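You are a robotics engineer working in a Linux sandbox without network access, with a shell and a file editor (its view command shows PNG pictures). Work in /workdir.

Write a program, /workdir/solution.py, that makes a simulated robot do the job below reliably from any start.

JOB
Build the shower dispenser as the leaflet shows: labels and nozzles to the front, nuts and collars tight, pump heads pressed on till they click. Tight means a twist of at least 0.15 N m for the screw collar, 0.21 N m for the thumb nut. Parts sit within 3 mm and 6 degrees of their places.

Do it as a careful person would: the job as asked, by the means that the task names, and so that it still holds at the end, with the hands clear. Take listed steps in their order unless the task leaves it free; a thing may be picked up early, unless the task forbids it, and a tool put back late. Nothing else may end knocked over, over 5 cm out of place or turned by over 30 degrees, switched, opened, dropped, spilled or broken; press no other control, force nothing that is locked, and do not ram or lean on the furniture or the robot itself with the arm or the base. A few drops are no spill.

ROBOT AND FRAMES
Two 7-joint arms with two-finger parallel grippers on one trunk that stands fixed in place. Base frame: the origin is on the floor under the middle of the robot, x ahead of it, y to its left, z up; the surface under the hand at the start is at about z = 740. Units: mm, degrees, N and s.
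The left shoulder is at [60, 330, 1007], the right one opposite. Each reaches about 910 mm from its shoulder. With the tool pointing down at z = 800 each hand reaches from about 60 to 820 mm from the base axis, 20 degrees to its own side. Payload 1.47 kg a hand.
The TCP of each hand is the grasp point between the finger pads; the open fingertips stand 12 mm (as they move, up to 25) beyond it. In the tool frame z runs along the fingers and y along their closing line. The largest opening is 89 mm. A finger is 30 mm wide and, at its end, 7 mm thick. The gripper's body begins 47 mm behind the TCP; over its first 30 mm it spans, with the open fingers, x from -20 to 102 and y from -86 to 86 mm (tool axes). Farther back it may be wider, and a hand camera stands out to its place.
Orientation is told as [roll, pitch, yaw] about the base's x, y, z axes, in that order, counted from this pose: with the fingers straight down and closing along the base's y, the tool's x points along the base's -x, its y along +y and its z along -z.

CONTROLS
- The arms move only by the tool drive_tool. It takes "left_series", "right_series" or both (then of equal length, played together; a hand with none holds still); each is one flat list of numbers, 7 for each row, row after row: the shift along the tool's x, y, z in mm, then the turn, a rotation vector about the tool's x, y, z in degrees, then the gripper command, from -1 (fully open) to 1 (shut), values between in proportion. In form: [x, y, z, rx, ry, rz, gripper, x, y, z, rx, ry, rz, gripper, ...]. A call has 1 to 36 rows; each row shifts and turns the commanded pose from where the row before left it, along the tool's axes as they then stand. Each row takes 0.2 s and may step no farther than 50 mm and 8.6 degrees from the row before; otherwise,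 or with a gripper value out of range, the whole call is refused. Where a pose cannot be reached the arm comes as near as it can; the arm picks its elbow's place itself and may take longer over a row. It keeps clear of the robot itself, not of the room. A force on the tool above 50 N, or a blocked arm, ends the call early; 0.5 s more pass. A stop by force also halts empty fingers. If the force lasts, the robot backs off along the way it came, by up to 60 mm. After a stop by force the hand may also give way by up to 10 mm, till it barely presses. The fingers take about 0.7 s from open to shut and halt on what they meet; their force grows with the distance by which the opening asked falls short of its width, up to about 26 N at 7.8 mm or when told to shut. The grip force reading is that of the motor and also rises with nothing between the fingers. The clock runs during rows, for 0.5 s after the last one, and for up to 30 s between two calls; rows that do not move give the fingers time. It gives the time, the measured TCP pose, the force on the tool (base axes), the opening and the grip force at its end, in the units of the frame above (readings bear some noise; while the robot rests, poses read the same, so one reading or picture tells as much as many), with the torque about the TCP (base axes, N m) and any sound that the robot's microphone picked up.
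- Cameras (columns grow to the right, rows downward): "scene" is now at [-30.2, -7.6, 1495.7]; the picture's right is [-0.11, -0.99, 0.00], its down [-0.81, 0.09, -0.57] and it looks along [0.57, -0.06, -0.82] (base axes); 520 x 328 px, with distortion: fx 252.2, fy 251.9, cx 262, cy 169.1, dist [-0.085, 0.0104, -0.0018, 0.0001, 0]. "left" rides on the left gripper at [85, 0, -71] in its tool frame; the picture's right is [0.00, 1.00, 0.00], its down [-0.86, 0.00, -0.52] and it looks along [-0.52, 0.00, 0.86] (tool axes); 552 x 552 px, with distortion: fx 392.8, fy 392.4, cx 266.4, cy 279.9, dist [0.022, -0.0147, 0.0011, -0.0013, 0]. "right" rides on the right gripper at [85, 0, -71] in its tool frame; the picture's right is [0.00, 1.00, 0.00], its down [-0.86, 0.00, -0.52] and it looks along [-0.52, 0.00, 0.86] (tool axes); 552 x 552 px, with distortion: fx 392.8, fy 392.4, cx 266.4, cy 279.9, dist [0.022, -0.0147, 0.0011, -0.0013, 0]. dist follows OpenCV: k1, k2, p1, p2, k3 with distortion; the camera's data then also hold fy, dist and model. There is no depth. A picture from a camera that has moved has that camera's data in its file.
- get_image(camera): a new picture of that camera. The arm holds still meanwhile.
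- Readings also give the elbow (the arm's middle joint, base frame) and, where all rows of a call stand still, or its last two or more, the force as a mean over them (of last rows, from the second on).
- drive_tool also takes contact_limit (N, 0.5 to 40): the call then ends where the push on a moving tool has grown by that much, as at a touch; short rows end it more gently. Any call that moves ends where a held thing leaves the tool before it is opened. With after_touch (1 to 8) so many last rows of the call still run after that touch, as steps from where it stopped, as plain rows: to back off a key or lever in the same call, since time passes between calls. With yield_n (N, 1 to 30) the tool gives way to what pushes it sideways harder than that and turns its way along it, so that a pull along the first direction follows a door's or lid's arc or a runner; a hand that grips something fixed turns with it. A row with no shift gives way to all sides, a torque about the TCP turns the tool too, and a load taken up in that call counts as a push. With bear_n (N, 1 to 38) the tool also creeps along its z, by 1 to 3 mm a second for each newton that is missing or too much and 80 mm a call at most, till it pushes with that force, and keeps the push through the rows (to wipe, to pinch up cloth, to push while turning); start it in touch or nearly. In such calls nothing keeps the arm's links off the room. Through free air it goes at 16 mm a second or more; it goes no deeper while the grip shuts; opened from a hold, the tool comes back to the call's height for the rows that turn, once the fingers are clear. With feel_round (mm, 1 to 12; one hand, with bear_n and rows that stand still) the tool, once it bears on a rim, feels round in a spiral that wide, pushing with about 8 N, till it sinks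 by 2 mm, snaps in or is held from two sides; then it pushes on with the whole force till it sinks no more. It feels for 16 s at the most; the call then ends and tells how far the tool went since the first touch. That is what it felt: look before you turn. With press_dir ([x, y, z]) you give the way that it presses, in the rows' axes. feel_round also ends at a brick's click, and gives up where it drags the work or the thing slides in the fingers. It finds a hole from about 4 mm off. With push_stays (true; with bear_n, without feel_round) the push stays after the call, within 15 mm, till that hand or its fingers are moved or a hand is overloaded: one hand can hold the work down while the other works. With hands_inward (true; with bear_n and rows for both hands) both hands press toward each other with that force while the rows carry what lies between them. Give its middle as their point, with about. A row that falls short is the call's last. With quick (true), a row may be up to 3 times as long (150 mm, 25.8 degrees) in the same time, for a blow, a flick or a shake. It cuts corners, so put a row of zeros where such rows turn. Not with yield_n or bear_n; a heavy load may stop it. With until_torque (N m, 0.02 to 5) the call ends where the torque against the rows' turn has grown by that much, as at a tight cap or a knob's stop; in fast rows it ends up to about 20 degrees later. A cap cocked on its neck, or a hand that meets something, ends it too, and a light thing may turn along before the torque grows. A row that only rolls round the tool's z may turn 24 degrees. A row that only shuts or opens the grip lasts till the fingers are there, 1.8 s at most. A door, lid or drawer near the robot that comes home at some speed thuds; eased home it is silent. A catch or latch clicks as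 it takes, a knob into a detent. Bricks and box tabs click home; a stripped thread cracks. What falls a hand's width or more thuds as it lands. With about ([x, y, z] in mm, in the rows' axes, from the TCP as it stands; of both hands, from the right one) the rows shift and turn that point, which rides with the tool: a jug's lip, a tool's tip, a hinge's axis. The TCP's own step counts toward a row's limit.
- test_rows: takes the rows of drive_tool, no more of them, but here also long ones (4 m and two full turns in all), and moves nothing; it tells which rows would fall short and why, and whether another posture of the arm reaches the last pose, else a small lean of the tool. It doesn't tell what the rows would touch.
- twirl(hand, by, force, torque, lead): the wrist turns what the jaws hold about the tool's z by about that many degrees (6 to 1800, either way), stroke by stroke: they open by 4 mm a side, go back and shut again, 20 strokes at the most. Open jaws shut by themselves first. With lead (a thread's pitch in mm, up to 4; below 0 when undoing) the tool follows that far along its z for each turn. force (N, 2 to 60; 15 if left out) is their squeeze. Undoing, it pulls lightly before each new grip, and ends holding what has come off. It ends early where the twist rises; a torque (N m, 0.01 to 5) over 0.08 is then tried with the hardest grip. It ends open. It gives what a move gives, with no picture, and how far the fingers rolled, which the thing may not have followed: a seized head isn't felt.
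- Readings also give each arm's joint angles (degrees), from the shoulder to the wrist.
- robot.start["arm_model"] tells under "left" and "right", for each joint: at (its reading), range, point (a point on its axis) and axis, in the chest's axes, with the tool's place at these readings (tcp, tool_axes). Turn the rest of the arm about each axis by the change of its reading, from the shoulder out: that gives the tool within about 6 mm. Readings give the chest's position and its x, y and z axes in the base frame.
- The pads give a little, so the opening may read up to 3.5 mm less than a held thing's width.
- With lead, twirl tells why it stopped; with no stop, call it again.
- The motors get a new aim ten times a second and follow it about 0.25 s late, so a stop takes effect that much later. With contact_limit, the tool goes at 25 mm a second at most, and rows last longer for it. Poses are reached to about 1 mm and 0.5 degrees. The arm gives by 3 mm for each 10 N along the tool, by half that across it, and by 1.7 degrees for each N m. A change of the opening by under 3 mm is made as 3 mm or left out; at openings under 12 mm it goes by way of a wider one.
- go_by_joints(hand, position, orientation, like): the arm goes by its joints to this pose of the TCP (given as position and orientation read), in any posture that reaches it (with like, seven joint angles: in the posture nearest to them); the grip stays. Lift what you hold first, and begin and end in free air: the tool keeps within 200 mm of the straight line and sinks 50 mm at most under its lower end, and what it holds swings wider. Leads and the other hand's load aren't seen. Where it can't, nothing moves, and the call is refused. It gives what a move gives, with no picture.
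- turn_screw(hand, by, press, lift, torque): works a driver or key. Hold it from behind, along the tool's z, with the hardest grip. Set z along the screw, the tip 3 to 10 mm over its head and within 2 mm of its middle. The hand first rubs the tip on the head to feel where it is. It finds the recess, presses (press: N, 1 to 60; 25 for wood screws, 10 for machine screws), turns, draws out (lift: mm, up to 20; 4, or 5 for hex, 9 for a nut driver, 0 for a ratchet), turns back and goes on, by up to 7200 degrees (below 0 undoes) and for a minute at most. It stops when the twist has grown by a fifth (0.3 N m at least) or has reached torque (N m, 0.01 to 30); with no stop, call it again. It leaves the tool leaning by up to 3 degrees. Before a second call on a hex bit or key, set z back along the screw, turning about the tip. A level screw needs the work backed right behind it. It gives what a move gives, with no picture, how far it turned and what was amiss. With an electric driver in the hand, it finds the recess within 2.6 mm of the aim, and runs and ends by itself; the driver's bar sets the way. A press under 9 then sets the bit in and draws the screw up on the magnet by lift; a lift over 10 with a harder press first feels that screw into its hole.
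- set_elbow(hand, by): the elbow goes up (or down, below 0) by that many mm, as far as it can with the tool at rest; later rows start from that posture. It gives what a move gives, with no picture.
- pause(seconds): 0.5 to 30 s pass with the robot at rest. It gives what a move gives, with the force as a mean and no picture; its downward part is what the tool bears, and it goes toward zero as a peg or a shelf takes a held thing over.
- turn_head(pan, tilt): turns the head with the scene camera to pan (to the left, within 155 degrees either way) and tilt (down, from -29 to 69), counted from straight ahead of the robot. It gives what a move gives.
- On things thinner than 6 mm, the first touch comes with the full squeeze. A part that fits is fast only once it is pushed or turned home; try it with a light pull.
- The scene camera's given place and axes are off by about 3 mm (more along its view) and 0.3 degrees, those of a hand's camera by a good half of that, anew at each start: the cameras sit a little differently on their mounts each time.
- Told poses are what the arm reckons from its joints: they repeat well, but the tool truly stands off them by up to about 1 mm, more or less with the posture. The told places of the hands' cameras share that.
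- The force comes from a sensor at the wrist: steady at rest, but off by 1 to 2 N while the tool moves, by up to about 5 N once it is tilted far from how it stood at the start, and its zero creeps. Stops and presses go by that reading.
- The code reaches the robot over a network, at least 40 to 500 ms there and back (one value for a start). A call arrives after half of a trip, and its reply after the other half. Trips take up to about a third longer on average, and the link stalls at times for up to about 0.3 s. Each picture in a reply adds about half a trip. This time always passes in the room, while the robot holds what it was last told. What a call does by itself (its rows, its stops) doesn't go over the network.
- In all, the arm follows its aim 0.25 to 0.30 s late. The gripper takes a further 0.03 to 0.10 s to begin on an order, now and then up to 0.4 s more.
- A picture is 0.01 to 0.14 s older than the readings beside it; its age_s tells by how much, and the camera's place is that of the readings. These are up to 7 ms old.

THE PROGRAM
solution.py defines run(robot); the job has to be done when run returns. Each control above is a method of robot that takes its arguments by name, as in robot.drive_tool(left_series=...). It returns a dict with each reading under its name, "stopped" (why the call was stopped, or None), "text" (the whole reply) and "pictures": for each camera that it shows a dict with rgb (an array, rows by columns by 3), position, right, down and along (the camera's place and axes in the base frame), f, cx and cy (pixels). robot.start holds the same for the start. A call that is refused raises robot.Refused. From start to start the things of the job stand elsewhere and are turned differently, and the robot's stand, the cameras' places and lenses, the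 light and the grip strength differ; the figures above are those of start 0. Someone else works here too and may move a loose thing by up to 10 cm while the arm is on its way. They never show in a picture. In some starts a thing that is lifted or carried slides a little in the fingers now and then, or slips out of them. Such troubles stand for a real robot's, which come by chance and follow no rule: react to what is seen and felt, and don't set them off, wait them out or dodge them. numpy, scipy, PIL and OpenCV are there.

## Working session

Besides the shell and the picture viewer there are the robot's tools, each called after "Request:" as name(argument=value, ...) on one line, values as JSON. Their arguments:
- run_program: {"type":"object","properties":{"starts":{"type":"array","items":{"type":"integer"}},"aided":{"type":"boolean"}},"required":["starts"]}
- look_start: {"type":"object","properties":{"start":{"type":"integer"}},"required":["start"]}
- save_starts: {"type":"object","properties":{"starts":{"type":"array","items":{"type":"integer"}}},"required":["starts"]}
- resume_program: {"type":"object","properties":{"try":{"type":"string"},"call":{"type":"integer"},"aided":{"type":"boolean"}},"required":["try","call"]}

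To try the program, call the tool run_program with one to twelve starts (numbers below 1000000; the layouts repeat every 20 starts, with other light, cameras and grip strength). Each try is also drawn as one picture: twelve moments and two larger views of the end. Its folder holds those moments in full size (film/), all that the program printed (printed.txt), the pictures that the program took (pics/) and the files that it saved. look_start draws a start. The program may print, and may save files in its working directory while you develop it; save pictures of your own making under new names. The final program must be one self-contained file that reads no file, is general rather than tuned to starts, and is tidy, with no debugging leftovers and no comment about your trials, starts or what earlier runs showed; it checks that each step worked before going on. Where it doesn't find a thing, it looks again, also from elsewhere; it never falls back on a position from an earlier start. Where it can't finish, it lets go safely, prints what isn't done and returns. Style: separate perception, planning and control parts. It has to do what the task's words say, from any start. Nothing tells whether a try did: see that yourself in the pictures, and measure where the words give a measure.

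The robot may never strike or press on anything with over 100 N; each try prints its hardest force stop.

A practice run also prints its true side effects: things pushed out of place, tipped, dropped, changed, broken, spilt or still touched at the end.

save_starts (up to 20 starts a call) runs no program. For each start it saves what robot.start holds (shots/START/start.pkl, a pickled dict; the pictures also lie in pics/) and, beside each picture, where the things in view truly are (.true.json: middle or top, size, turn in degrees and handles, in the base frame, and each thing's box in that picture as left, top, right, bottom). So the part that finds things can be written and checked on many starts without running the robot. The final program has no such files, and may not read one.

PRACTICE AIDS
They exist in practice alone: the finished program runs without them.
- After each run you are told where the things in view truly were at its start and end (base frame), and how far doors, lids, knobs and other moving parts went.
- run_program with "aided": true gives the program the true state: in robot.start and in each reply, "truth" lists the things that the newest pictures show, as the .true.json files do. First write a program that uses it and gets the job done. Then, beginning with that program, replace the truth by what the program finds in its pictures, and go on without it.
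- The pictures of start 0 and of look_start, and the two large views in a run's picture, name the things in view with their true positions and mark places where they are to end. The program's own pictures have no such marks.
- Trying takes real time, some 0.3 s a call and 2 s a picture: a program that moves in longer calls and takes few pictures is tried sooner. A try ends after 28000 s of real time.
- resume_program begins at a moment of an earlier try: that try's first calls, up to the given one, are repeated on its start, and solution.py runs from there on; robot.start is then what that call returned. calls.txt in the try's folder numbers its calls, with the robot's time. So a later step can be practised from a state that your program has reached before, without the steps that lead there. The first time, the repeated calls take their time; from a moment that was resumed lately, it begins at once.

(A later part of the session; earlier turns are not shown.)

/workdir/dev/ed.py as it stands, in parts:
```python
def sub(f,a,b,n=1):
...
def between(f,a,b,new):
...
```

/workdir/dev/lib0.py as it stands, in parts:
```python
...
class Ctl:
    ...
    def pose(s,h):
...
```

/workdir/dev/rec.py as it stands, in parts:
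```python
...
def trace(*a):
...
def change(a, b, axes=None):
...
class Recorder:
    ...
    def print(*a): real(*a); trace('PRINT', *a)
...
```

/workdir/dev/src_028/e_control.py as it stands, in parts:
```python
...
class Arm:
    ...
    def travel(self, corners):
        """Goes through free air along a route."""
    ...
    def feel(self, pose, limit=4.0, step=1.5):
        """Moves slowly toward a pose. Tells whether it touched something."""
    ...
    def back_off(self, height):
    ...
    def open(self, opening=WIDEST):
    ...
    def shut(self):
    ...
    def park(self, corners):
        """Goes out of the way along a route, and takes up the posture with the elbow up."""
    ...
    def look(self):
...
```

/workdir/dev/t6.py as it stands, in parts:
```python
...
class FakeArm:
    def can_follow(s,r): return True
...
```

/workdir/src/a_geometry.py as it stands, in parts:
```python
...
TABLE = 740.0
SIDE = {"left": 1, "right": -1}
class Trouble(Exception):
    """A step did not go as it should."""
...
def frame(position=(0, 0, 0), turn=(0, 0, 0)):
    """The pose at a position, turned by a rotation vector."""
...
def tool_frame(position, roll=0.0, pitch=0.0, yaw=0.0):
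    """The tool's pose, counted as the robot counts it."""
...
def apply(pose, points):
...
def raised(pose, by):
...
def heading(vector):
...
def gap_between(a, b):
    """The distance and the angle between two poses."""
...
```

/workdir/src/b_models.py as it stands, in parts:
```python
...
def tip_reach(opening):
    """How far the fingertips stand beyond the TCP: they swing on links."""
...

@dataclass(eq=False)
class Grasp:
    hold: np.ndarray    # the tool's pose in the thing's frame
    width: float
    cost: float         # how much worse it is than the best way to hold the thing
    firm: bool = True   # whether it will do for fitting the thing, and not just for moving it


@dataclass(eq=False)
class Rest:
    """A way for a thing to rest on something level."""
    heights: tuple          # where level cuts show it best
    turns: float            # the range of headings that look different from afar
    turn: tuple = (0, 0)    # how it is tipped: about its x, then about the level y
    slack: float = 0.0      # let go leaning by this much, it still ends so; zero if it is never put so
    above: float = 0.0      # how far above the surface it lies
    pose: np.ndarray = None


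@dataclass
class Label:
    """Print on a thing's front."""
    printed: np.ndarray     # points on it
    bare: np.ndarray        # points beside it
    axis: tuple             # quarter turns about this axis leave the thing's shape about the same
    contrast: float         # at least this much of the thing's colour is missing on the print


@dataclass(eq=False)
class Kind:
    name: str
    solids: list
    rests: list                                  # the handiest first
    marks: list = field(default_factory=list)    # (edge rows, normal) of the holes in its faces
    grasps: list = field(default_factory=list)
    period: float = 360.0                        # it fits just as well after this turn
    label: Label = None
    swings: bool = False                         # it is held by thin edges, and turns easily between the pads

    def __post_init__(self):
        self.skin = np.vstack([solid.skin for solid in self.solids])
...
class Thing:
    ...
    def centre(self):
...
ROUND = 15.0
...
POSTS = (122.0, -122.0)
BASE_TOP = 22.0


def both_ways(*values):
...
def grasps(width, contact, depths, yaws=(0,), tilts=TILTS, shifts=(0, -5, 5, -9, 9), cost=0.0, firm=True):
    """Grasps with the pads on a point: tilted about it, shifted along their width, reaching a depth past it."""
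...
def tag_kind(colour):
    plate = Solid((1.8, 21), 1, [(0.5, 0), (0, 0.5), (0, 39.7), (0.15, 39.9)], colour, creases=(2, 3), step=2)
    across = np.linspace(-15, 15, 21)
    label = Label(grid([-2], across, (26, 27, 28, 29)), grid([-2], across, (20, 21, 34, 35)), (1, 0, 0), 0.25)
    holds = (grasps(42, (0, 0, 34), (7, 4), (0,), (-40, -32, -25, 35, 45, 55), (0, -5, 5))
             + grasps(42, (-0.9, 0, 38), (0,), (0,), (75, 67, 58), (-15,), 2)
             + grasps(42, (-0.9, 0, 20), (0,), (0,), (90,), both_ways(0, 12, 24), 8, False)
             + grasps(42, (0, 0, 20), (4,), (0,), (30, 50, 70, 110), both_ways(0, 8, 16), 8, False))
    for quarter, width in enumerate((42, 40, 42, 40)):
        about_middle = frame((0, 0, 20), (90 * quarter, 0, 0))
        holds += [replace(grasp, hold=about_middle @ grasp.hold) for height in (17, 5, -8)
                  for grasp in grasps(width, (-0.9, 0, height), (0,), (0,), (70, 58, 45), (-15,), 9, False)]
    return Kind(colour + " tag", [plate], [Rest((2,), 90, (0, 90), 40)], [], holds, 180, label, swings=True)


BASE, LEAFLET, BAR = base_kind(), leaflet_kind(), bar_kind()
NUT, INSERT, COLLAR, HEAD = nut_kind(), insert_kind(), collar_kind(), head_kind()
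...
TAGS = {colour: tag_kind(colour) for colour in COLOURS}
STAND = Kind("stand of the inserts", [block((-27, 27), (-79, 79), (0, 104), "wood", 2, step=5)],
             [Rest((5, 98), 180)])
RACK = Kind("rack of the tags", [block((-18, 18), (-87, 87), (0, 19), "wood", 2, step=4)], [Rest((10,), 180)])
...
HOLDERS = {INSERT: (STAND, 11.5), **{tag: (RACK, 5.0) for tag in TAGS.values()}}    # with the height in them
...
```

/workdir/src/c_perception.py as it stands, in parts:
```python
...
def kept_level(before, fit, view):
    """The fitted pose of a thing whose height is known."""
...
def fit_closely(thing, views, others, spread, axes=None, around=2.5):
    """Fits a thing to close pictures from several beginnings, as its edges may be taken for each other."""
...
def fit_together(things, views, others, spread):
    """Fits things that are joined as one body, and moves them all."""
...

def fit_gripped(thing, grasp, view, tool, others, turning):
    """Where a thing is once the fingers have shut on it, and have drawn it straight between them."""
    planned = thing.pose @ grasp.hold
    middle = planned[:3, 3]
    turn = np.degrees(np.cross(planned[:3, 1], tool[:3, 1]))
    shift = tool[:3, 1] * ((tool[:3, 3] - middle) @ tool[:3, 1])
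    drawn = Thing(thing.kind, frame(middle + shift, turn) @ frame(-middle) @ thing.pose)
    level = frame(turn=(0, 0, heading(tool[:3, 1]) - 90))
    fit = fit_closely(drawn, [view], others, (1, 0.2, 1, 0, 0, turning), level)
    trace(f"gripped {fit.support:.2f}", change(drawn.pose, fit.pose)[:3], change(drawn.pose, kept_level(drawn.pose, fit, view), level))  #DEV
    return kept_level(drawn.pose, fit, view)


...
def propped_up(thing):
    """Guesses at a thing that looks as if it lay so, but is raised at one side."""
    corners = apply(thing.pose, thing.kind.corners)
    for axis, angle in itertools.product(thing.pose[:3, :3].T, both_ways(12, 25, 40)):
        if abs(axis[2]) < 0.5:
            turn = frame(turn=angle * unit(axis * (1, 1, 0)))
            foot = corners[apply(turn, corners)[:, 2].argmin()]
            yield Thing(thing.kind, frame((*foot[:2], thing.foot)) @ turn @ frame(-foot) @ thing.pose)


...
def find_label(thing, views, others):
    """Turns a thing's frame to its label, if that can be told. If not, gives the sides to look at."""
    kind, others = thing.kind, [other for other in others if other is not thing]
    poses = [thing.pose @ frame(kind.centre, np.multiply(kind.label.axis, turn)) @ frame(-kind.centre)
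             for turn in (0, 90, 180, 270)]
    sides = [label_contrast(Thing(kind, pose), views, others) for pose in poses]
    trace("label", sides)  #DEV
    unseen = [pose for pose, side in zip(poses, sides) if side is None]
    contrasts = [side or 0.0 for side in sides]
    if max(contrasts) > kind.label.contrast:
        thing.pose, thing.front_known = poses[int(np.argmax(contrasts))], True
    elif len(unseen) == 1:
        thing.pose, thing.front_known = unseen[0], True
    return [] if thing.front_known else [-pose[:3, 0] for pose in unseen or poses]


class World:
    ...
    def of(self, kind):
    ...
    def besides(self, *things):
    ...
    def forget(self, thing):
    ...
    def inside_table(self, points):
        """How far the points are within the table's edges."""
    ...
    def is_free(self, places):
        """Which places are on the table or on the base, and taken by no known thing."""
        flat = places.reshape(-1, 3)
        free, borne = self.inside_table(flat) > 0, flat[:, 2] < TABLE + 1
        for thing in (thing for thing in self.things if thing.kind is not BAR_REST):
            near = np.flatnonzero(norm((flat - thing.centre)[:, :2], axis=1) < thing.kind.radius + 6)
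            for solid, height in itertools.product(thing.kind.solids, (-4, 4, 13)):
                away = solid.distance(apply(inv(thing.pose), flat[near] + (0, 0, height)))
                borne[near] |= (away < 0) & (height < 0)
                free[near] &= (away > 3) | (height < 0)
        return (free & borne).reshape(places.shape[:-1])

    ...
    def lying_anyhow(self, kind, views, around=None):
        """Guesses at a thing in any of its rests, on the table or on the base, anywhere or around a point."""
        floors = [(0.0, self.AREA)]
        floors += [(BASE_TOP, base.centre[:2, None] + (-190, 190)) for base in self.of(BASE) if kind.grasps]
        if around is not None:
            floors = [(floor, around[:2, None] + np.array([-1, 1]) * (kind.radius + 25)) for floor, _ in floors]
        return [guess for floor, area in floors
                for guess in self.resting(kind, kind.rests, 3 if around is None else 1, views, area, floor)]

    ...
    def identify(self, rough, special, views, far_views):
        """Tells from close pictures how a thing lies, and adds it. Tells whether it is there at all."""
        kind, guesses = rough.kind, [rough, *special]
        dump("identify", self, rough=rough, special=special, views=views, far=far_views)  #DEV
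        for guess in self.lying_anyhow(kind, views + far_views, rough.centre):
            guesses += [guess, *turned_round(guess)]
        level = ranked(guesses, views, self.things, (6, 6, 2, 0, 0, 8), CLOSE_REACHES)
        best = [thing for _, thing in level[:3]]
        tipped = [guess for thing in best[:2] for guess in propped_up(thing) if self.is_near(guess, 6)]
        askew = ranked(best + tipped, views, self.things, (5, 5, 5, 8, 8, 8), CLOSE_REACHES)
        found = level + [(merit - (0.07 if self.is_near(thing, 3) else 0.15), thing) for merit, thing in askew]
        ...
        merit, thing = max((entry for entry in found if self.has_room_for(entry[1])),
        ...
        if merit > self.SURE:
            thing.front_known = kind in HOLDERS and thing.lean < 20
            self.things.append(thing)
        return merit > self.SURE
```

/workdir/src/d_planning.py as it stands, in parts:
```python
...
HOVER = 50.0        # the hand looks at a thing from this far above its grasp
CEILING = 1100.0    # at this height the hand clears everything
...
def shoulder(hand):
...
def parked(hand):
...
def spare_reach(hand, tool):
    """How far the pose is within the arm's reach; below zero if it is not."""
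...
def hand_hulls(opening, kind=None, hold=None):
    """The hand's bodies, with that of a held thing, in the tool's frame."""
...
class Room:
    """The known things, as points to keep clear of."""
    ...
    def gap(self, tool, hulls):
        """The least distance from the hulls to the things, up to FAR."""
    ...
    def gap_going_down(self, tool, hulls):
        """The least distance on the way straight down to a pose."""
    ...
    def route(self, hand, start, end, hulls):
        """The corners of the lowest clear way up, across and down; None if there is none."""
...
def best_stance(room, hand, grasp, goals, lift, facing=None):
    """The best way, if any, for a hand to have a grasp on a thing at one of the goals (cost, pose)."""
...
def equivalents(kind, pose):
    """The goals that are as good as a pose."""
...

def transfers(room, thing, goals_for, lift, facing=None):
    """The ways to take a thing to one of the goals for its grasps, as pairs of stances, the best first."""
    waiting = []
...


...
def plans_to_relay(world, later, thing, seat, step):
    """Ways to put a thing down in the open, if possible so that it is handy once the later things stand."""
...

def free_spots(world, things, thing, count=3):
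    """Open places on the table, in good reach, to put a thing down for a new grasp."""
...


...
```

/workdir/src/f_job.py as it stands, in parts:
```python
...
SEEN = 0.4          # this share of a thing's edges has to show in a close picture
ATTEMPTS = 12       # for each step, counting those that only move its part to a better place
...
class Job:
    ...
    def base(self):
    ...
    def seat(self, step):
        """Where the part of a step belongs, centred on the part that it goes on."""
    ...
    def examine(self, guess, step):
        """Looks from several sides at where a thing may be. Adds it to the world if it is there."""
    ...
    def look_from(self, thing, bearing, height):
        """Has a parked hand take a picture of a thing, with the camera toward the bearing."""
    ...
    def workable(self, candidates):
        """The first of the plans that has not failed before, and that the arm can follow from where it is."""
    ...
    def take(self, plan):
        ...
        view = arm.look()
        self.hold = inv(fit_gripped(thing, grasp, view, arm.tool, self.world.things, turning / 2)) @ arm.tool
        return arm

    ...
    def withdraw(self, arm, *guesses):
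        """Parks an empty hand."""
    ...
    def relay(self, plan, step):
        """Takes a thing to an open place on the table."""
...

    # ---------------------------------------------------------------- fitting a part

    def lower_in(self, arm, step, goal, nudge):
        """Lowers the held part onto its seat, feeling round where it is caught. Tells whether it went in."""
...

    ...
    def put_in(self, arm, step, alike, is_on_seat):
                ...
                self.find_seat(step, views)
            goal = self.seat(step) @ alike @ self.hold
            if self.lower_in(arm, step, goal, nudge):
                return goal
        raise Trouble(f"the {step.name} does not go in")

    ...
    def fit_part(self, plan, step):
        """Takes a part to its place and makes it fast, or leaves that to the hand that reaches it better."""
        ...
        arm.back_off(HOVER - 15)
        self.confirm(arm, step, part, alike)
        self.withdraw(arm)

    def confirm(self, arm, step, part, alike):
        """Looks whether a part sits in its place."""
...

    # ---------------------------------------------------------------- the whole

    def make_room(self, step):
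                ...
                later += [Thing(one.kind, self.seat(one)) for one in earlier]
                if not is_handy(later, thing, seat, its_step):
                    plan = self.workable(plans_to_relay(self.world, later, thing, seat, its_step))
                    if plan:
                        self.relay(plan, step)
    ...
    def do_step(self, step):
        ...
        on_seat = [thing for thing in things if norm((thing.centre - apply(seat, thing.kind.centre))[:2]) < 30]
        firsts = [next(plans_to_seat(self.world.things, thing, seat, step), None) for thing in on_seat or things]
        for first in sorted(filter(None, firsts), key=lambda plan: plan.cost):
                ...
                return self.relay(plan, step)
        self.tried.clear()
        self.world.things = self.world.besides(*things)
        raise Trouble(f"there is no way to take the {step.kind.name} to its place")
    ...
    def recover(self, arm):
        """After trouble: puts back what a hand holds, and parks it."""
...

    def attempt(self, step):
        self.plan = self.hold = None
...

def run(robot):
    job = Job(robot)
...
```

```bash
cd /workdir; cat > /tmp/e1.py <<'EOF'
exec(open('/workdir/dev/ed.py').read())
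# --- the pads turn flat-sided things straight
sub('f_job.py','''self.world.things, turning / 2)) @ arm.tool''','''self.world.things)) @ arm.tool''')
sub('c_perception.py','''def fit_gripped(thing, grasp, view, tool, others, turning):''','''def fit_gripped(thing, grasp, view, tool, others):''')
sub('c_perception.py','''    fit = fit_closely(drawn, [view], others, (1, 0.2, 1, 0, 0, turning), level)
''','''    is_round = not thing.kind.solids[0].inner.any() and (thing.kind is HEAD or thing.lean > 10)
    fit = fit_closely(drawn, [view], others, (1, 0.2, 1, 0, 0, 2 * is_round), level)
''')
# --- tags may stand on an edge
sub('b_models.py','''    return Kind(colour + " tag", [plate], [Rest((2,), 90, (0, 90), 40)], [], holds, 180, label, swings=True)''',
'''    rests = [Rest((2,), 90, (0, 90), 40), Rest((8, 33), 180)]
    return Kind(colour + " tag", [plate], rests, [], holds, 180, label, swings=True)''')
sub('b_models.py','''        holds += [replace(grasp, hold=about_middle @ grasp.hold) for height in (17, 5, -8)
                  for grasp in grasps(width, (-0.9, 0, height), (0,), (0,), (70, 58, 45), (-15,), 9, False)]
''','''        moving = grasps(width, (0, 0, 14), (7,), (0,), both_ways(20, 45, 65), (0,), 9, False)
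        for height in (17, 5, -8):
            moving += grasps(width, (-0.9, 0, height), (0,), (0,), (70, 58, 45), (-15,), 9, False)
        holds += [replace(grasp, hold=about_middle @ grasp.hold) for grasp in moving]
''')
sub('c_perception.py','''    poses = [thing.pose @ frame(kind.centre, np.multiply(kind.label.axis, turn)) @ frame(-kind.centre)
''','''    facing = max((thing.pose @ alike for alike in kind.alike), key=lambda pose: pose[0, 0] - 2 * pose[2, 0])
    poses = [facing @ frame(kind.centre, np.multiply(kind.label.axis, turn)) @ frame(-kind.centre)
''')
sub('c_perception.py','''            thing.front_known = kind in HOLDERS and thing.lean < 20
''','')
sub('c_perception.py','''        """Guesses at a thing in any of its rests, on the table or on the base, anywhere or around a point."""
        floors = [(0.0, self.AREA)]
        floors += [(BASE_TOP, base.centre[:2, None] + (-190, 190)) for base in self.of(BASE) if kind.grasps]
        if around is not None:
            floors = [(floor, around[:2, None] + np.array([-1, 1]) * (kind.radius + 25)) for floor, _ in floors]
''','''        """Guesses at a thing in any of its rests, on the table or on a flat top, anywhere or around a point."""
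        floors = [(0.0, self.AREA)]
        for other in self.things if kind.grasps else []:
            if other.kind in (BASE, BAR, STAND, RACK) and other.lean < 3:
                top = apply(other.pose, other.kind.solids[0].corners)[:, 2].max()
                floors.append((top - TABLE, other.centre[:2, None] + np.array([-1, 1]) * (other.kind.radius + 40)))
        if around is not None:
            floors = [(floor, around[:2, None] + np.array([-1, 1]) * (kind.radius + 25)) for floor, area in floors
                      if all(low < value < high for value, (low, high) in zip(around, area))]
''')
sub('c_perception.py','''        """Which places are on the table or on the base, and taken by no known thing."""''','''        """Which places are on the table or on top of something, and taken by no known thing."""''')
sub('b_models.py','''BASE_TOP = 22.0
''','')
sub('c_perception.py','''both_ways(12, 25, 40)):''','''both_ways(12, 25, 40, 58)):''')
# --- planner
between('d_planning.py','''def transfers(room, thing''','''def free_spots(''','''@dataclass
class Plan:
    """How one hand takes a thing from where it is to somewhere else."""
    thing: Thing
    pick: Stance
    place: Stance
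    lift: float         # the carry ends this far above the place
    approach: list
    carry: list

    @property
    def cost(self):
        return self.pick.grasp.cost + self.pick.cost + self.place.cost


@dataclass
class Shove:
    """How shut fingers push or drag a thing that cannot be grasped where it lies."""
    hand: str
    start: np.ndarray   # the tool's pose behind the thing, or a little into its top
    way: np.ndarray
    approach: list


class Planner:
    """Finds ways to move one thing among the others."""

    def __init__(self, things, thing):
        self.thing, self.kind, self.things = thing, thing.kind, things
        self.room, self.picks = Room([other for other in things if other is not thing]), {}

    def pick(self, hand, grasp):
        if (hand, grasp) not in self.picks:
            goals = equivalents(self.kind, self.thing.pose)
            self.picks[hand, grasp] = best_stance(self.room, hand, grasp, goals, HOVER)
        return self.picks[hand, grasp]

    def approach(self, hand, tool, opening):
        return Room(self.things).route(hand, parked(hand), raised(tool, HOVER), hand_hulls(opening))

    def transfers(self, goals_for, lift, facing):
        """Pairs of stances that take the thing to one of the goals for its grasps, the best first."""
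        waiting = []
        for grasp in self.kind.grasps:
            while waiting and waiting[0][0] < grasp.cost + 3:
                yield waiting.pop(0)[1:]
            goals = goals_for(grasp) if any(self.picks.get((hand, grasp), True) for hand in SIDE) else []
            for hand in SIDE if goals else []:
                pick = self.pick(hand, grasp)
                place = pick and best_stance(self.room, hand, grasp, goals, lift, facing)
                if place:
                    far = norm(self.thing.pose[:2, 3] - shoulder(hand)[:2]) / 300
                    waiting.append((grasp.cost + pick.cost + place.cost + far, pick, place))
            waiting.sort(key=lambda entry: entry[0])
        yield from (entry[1:] for entry in waiting)

    def plans(self, goals_for, lift, facing=None):
        """The ways, with their routes, to take the thing to one of the goals, the best first."""
        for pick, place in itertools.islice(self.transfers(goals_for, lift, facing), 40):
            hulls = hand_hulls(pick.grasp.width, self.kind, pick.grasp.hold)
            carry = self.room.route(pick.hand, pick.tool, raised(place.tool, lift), hulls)
            approach = carry and self.approach(pick.hand, pick.tool, pick.opening)
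            if approach:
                yield Plan(self.thing, pick, place, lift, approach, carry)

    def to_seat(self, seat, step):
        """The ways to take the thing to its seat."""
        goals_for = functools.partial(seatings, self.kind, raised(seat, step.loose))
        return self.plans(goals_for, step.entry - step.loose + 25, heading(seat[:3, 0]))

    def is_handy(self, seat, step):
        """Whether the thing can well be taken from where it is to its seat."""
        plan = next(self.to_seat(seat, step), None)
        return plan is not None and plan.cost < self.kind.grasps[0].cost + (9 if self.thing.lean < 5 else 30)

    def to_open_place(self, world, later, seat, step):
        """Ways to put the thing down in the open, if possible so that it is handy once the later things stand."""
        kind, others = self.kind, [other for other in later if other is not self.thing]
        spots = free_spots(world, self.things + later, self.thing)
        for choosy, rest, spot in itertools.product((True, False), kind.rests, spots):
            places = [frame(spot, (0, 0, yaw)) for yaw in range(0, 360, 45)]
            if not rest.slack or not next(self.plans(functools.partial(landings, kind, rest, places), 25), None):
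                continue
            if choosy:
                places = [place for place in places
                          if Planner(others, Thing(kind, place @ rest.pose)).is_handy(seat, step)]
            yield from itertools.islice(self.plans(functools.partial(landings, kind, rest, places), 25), 6)

    def ways_out(self, world, length=45.0):
        """Level shifts that take the thing away from its neighbours, the best first."""
        skin = apply(self.thing.pose, self.kind.skin[::3])
        tree = cKDTree(self.room.points[self.room.points[:, 2] > self.thing.foot + 2])
        ways = [apply(frame(turn=(0, 0, bearing)), (length, 0, 0)) for bearing in range(0, 360, 30)]
        gaps = np.array([[tree.query(skin + share * way)[0].min() for share in (0, 0.2, 0.5, 1)] for way in ways])
        return [ways[i] for i in np.argsort(-gaps.sum(1))
                if gaps[i].min() > min(gaps[i, 0] - 1.5, 10) and world.inside_table(skin + ways[i]).min() > 20]

    def shoves(self, world):
        """Ways to push the thing out of a tight place from behind, or to drag it by its top."""
        thing, hulls, itself = self.thing, hand_hulls(0), Room([self.thing])
        for way, lean, yaw in itertools.product(self.ways_out(world), (0, -20, 20, -40, 40), range(0, 360, 30)):
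            tool = tool_frame((0, 0, 0), 0, lean, yaw) @ frame((15 * np.sign(lean), 0, -tip_reach(0)))
            behind = (frame((*(thing.centre - share * way)[:2], thing.foot + 1.5)) @ tool
                      for share in np.arange(0, self.kind.radius + 35, 3) / norm(way))
            starts = [next((start for start in behind if itself.gap_going_down(start, hulls[:6]) > 2.5), None)]
            if thing.kind in (BAR, *TAGS.values()) and abs(thing.pose[2, :3]).max() > 0.95:
                starts.append(frame((*thing.centre[:2], 2 * thing.centre[2] - thing.foot - 2.5)) @ tool)
            for start, hand in itertools.product(starts, SIDE):
                if start is not None and self.can_shove(hand, start, way, hulls):
                    approach = self.approach(hand, start, 0)
                    if approach:
                        yield Shove(hand, start, way, approach)

    def can_shove(self, hand, start, way, hulls):
        poses = [frame(share * way) @ start for share in (0, 0.25, 0.5, 0.75, 1)]
        return (all(spare_reach(hand, pose) > 10 and self.room.gap(pose, hulls) > 0.8 for pose in poses)
                and all(self.room.gap_going_down(pose, hulls) > 0.8 for pose in (poses[0], poses[-1])))


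''')
sub('f_job.py','''                if not is_handy(later, thing, seat, its_step):
                    plan = self.workable(plans_to_relay(self.world, later, thing, seat, its_step))
''','''                if not Planner(later, thing).is_handy(seat, its_step):
                    ways = Planner(self.world.things, thing).to_open_place(self.world, later, seat, its_step)
                    plan = self.workable(ways)
''')
between('f_job.py','''        firsts = [next(plans_to_seat''','''        self.tried.clear()
        self.world.things = self.world.besides(*things)''','''        planners = {thing: Planner(self.world.things, thing) for thing in on_seat or things}
        firsts = [next(planner.to_seat(seat, step), None) for planner in planners.values()]
        for first in sorted(filter(None, firsts), key=lambda plan: plan.cost):
            plan = self.workable(planners[first.thing].to_seat(seat, step))
            if plan:
                return self.fit_part(plan, step)
        for thing in sorted(planners, key=lambda thing: thing.lean):
            plan = self.workable(planners[thing].to_open_place(self.world, self.world.things, seat, step))
            if plan:
                return self.relay(plan, step)
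        for thing, planner in planners.items():
            for shove in itertools.islice(planner.shoves(self.world), 10):
                if self.arms[shove.hand].can_follow([*shove.approach, shove.start]):
                    return self.shove(thing, shove, step)
''')
sub('f_job.py','''    # ---------------------------------------------------------------- fitting a part
''','''    def shove(self, thing, shove, step):
        """Pushes or drags a thing out of a tight place with shut fingers, and looks where it has got to."""
        trace("SHOVE", thing.kind.name, shove.hand, thing.centre, shove.start[:3, 3], shove.start[:3, 2], shove.way)  #DEV
        arm = self.arms[shove.hand]
        arm.shut()
        arm.travel(shove.approach)
        arm.feel(shove.start, 5, 2)
        arm.feel(frame(shove.way) @ arm.aim, 12, 3)
        arm.back_off(HOVER)
        self.withdraw(arm)
        self.world.forget(thing)
        self.examine(Thing(thing.kind, frame(shove.way) @ thing.pose), step)

    # ---------------------------------------------------------------- fitting a part
''')
# --- a changed hold may bring the hand too near
sub('f_job.py','''            goal = self.seat(step) @ alike @ self.hold
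            if self.lower_in(''','''            goal = self.seat(step) @ alike @ self.hold
            if Room(self.built()).gap(raised(goal, step.loose), hand_hulls(arm.opening)) < -1:
                raise Trouble(f"the {step.name} has shifted too far in the fingers")
            if self.lower_in(''')
between('f_job.py','''    def confirm(self''','''    # ---------------------------------------------------------------- the whole''','''    def confirm(self, step, part, alike, view):
        """Counts a part as fitted if a close picture shows it in its place."""
        built = self.built()
        part.pose = self.seat(step) @ alike
        fit_together(built, [view], self.world.besides(*built), (1.5, 1.5, 1.5, 0, 0, 0.3))
        part.pose = self.seat(step) @ alike
        fit = fit_closely(part, [view], self.world.things, (1, 1, 3, 0, 0, 0 if step.kind.period == ROUND else 3))
        trace(f"confirm {fit.support:.2f} {fit.count}", change(part.pose, fit.pose))  #DEV
        distance, angle = gap_between(part.pose, fit.pose)
        if fit.support < SEEN or distance > 4 or angle > 4.5:
            self.world.forget(part)
            raise Trouble(f"the {step.name} does not sit in its place")
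        part.pose, step.part = kept_level(part.pose, fit, view), part

    def check_nozzle(self, step):
        """Looks again whether a head points to the front: it turns at a touch."""
        for view in self.look_from(step.part, heading(-step.part.pose[:3, 0]), 130):
            part, step.part = step.part, None
            self.confirm(step, part, np.eye(4), view)

''')
sub('f_job.py','''        self.confirm(arm, step, part, alike)
''','''        self.confirm(step, part, alike, arm.look())
''')
between('f_job.py','''    def attempt(self, step):''','''def run(robot):''','''    def attempt(self, action, step):
        """Does something toward a step, and tidies up after trouble."""
        self.plan = self.hold = None
        try:
            action(step)
        except (Trouble, self.robot.Refused) as trouble:
            print(f"Trouble: {trouble}.")
            for arm in self.arms.values():
                self.recover(arm)
            if self.plan:
                self.tried[self.plan.pick.hand, self.plan.pick.grasp] += 1
            self.in_doubt = True

    def finish(self, step):
        """Works at a step till it is done, or the attempts are used up. Tells whether it is done."""
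        self.tried.clear()
        for _ in range(ATTEMPTS):
            if not step.part:
                self.attempt(self.do_step, step)
        return step.part is not None

    def build(self):
        for arm in self.arms.values():
            arm.park([raised(arm.aim, CEILING - arm.aim[2, 3]), parked(arm.hand)])
        if all(self.finish(step) for step in self.steps):
            for step in (step for step in self.steps if step.kind is HEAD):
                self.attempt(self.check_nozzle, step)
                self.finish(step)


''')
EOF
python3 /tmp/e1.py; dev/build.sh; cat dev/mkx.py; grep -n "PRINT\|PLAN\|identify" runs/030_start6/trace.txt | sed -n 5,10p | cut -c1-150;  grep -n "PRINT\|PLAN" runs/030_start40/trace.txt | grep -A1 "orange tag l" | cut -c1-150
```

```text
2178 solution.py
"""python3 dev/mkx.py X Y DONE [extra file]: build that starts with DONE steps already built"""
import sys,os
x,y,n=sys.argv[1:4]
open('/workdir/dev/x3.py','w').write(f'''
_winit = World.__init__
def _run(robot):
    job = Job(robot)
    def init(self, views):
        _winit(self, views)
        base = Thing(BASE, frame(({x}, {y}, TABLE))); self.things = [base]
        for step in job.steps[:{n}]:
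            step.part = Thing(step.kind, base.pose @ frame(step.seat), True); self.things.append(step.part)
        fit_together(self.things, views, [], (5, 5, 1, 0, 0, 1)); fit_together(self.things, views, [], (5, 5, 1, 0, 0, 1))
    World.__init__ = init
    job.build()
    print("undone", [step.name for step in job.steps if not step.part])
'''+(open(sys.argv[4]).read() if len(sys.argv)>4 else ''))
os.system('/workdir/dev/build.sh dev/x3.py')
39:260 PLAN blue bottle left 2.4 [695.2,161.1,801.] 0.0 tilt 0.0
52:304 PLAN locking bar left 2.0 [431.7,115.8,754.3] 0.0 tilt 0.0
59:330 PRINT Trouble: the left arm stopped in row 12 (left hand): the held thing left the tool; the commanded pose is now the measured one.
62:413 identify locking bar [(61, 0, 742), (61, 0, 742), (61, 0, 742), (61, 0, 742)] [(61, 0, 742), (61, 0, 742), (61, 0, 742)]
64:413 PRINT Trouble: there is no way to take the locking bar to its place.
67:491 identify locking bar [(58, 0, 742), (58, 0, 742), (58, 0, 742), (58, 0, 742)] [(59, 0, 742), (59, 0, 742), (59, 0, 742)]
278:962 PLAN orange tag left 11.4 [385.,240.9,765.] 0.0 tilt -32.0
285:989 PRINT Trouble: the left arm stopped in row 20 (left hand): the held thing left the tool; the commanded pose is now the measured one.
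```

```bash
cd /workdir; ls; wc -l src/*.py; ls dev runs | head -100
```

```text
dev
pics
runs
shots
solution.py
src
start0
v
   216 src/a_geometry.py
   303 src/b_models.py
   595 src/c_perception.py
   375 src/d_planning.py
   157 src/e_control.py
   485 src/f_job.py
  2131 total
dev:
arm0.py
build.sh
calls.py
col.pkl
core0.py
cov.py
e1.py
e2.py
e3.py
e4.py
e5.py
e6.py
e7.py
e8.py
e9.py
ed.py
ev.py
found.pkl
geo.py
h.py
inject.py
lg.py
lib0.py
mkset.py
mkx.py
mont.py
p1.py
p2.py
p3.py
q.py
rec.py
replay.py
replay2.py
s1.py
set.pkl
slips.py
solution_018.py
src_022
src_026
src_028
st.py
state.pkl
t.py
t2.py
t3.py
t4.py
t5.py
t6.py
tr.sh
tri.py
vm.py
x1.py
x2.py
x3.py

runs:
002_start1
003_start0
004_start0
005_start0
006_start14
007_start0
008_start0
008_start13
008_start3
008_start7
009_start0
010_start0
011_start0
012_start0
013_start0
014_start1
014_start10
014_start2
014_start3
014_start4
014_start5
014_start6
014_start7
014_start8
014_start9
015_start11
015_start12
015_start13
015_start14
015_start15
015_start16
015_start17
015_start18
015_start19
016_start0
017_start0
018_start2
018_start4
019_start4
020_start4
021_start4
022_start20
022_start21
```

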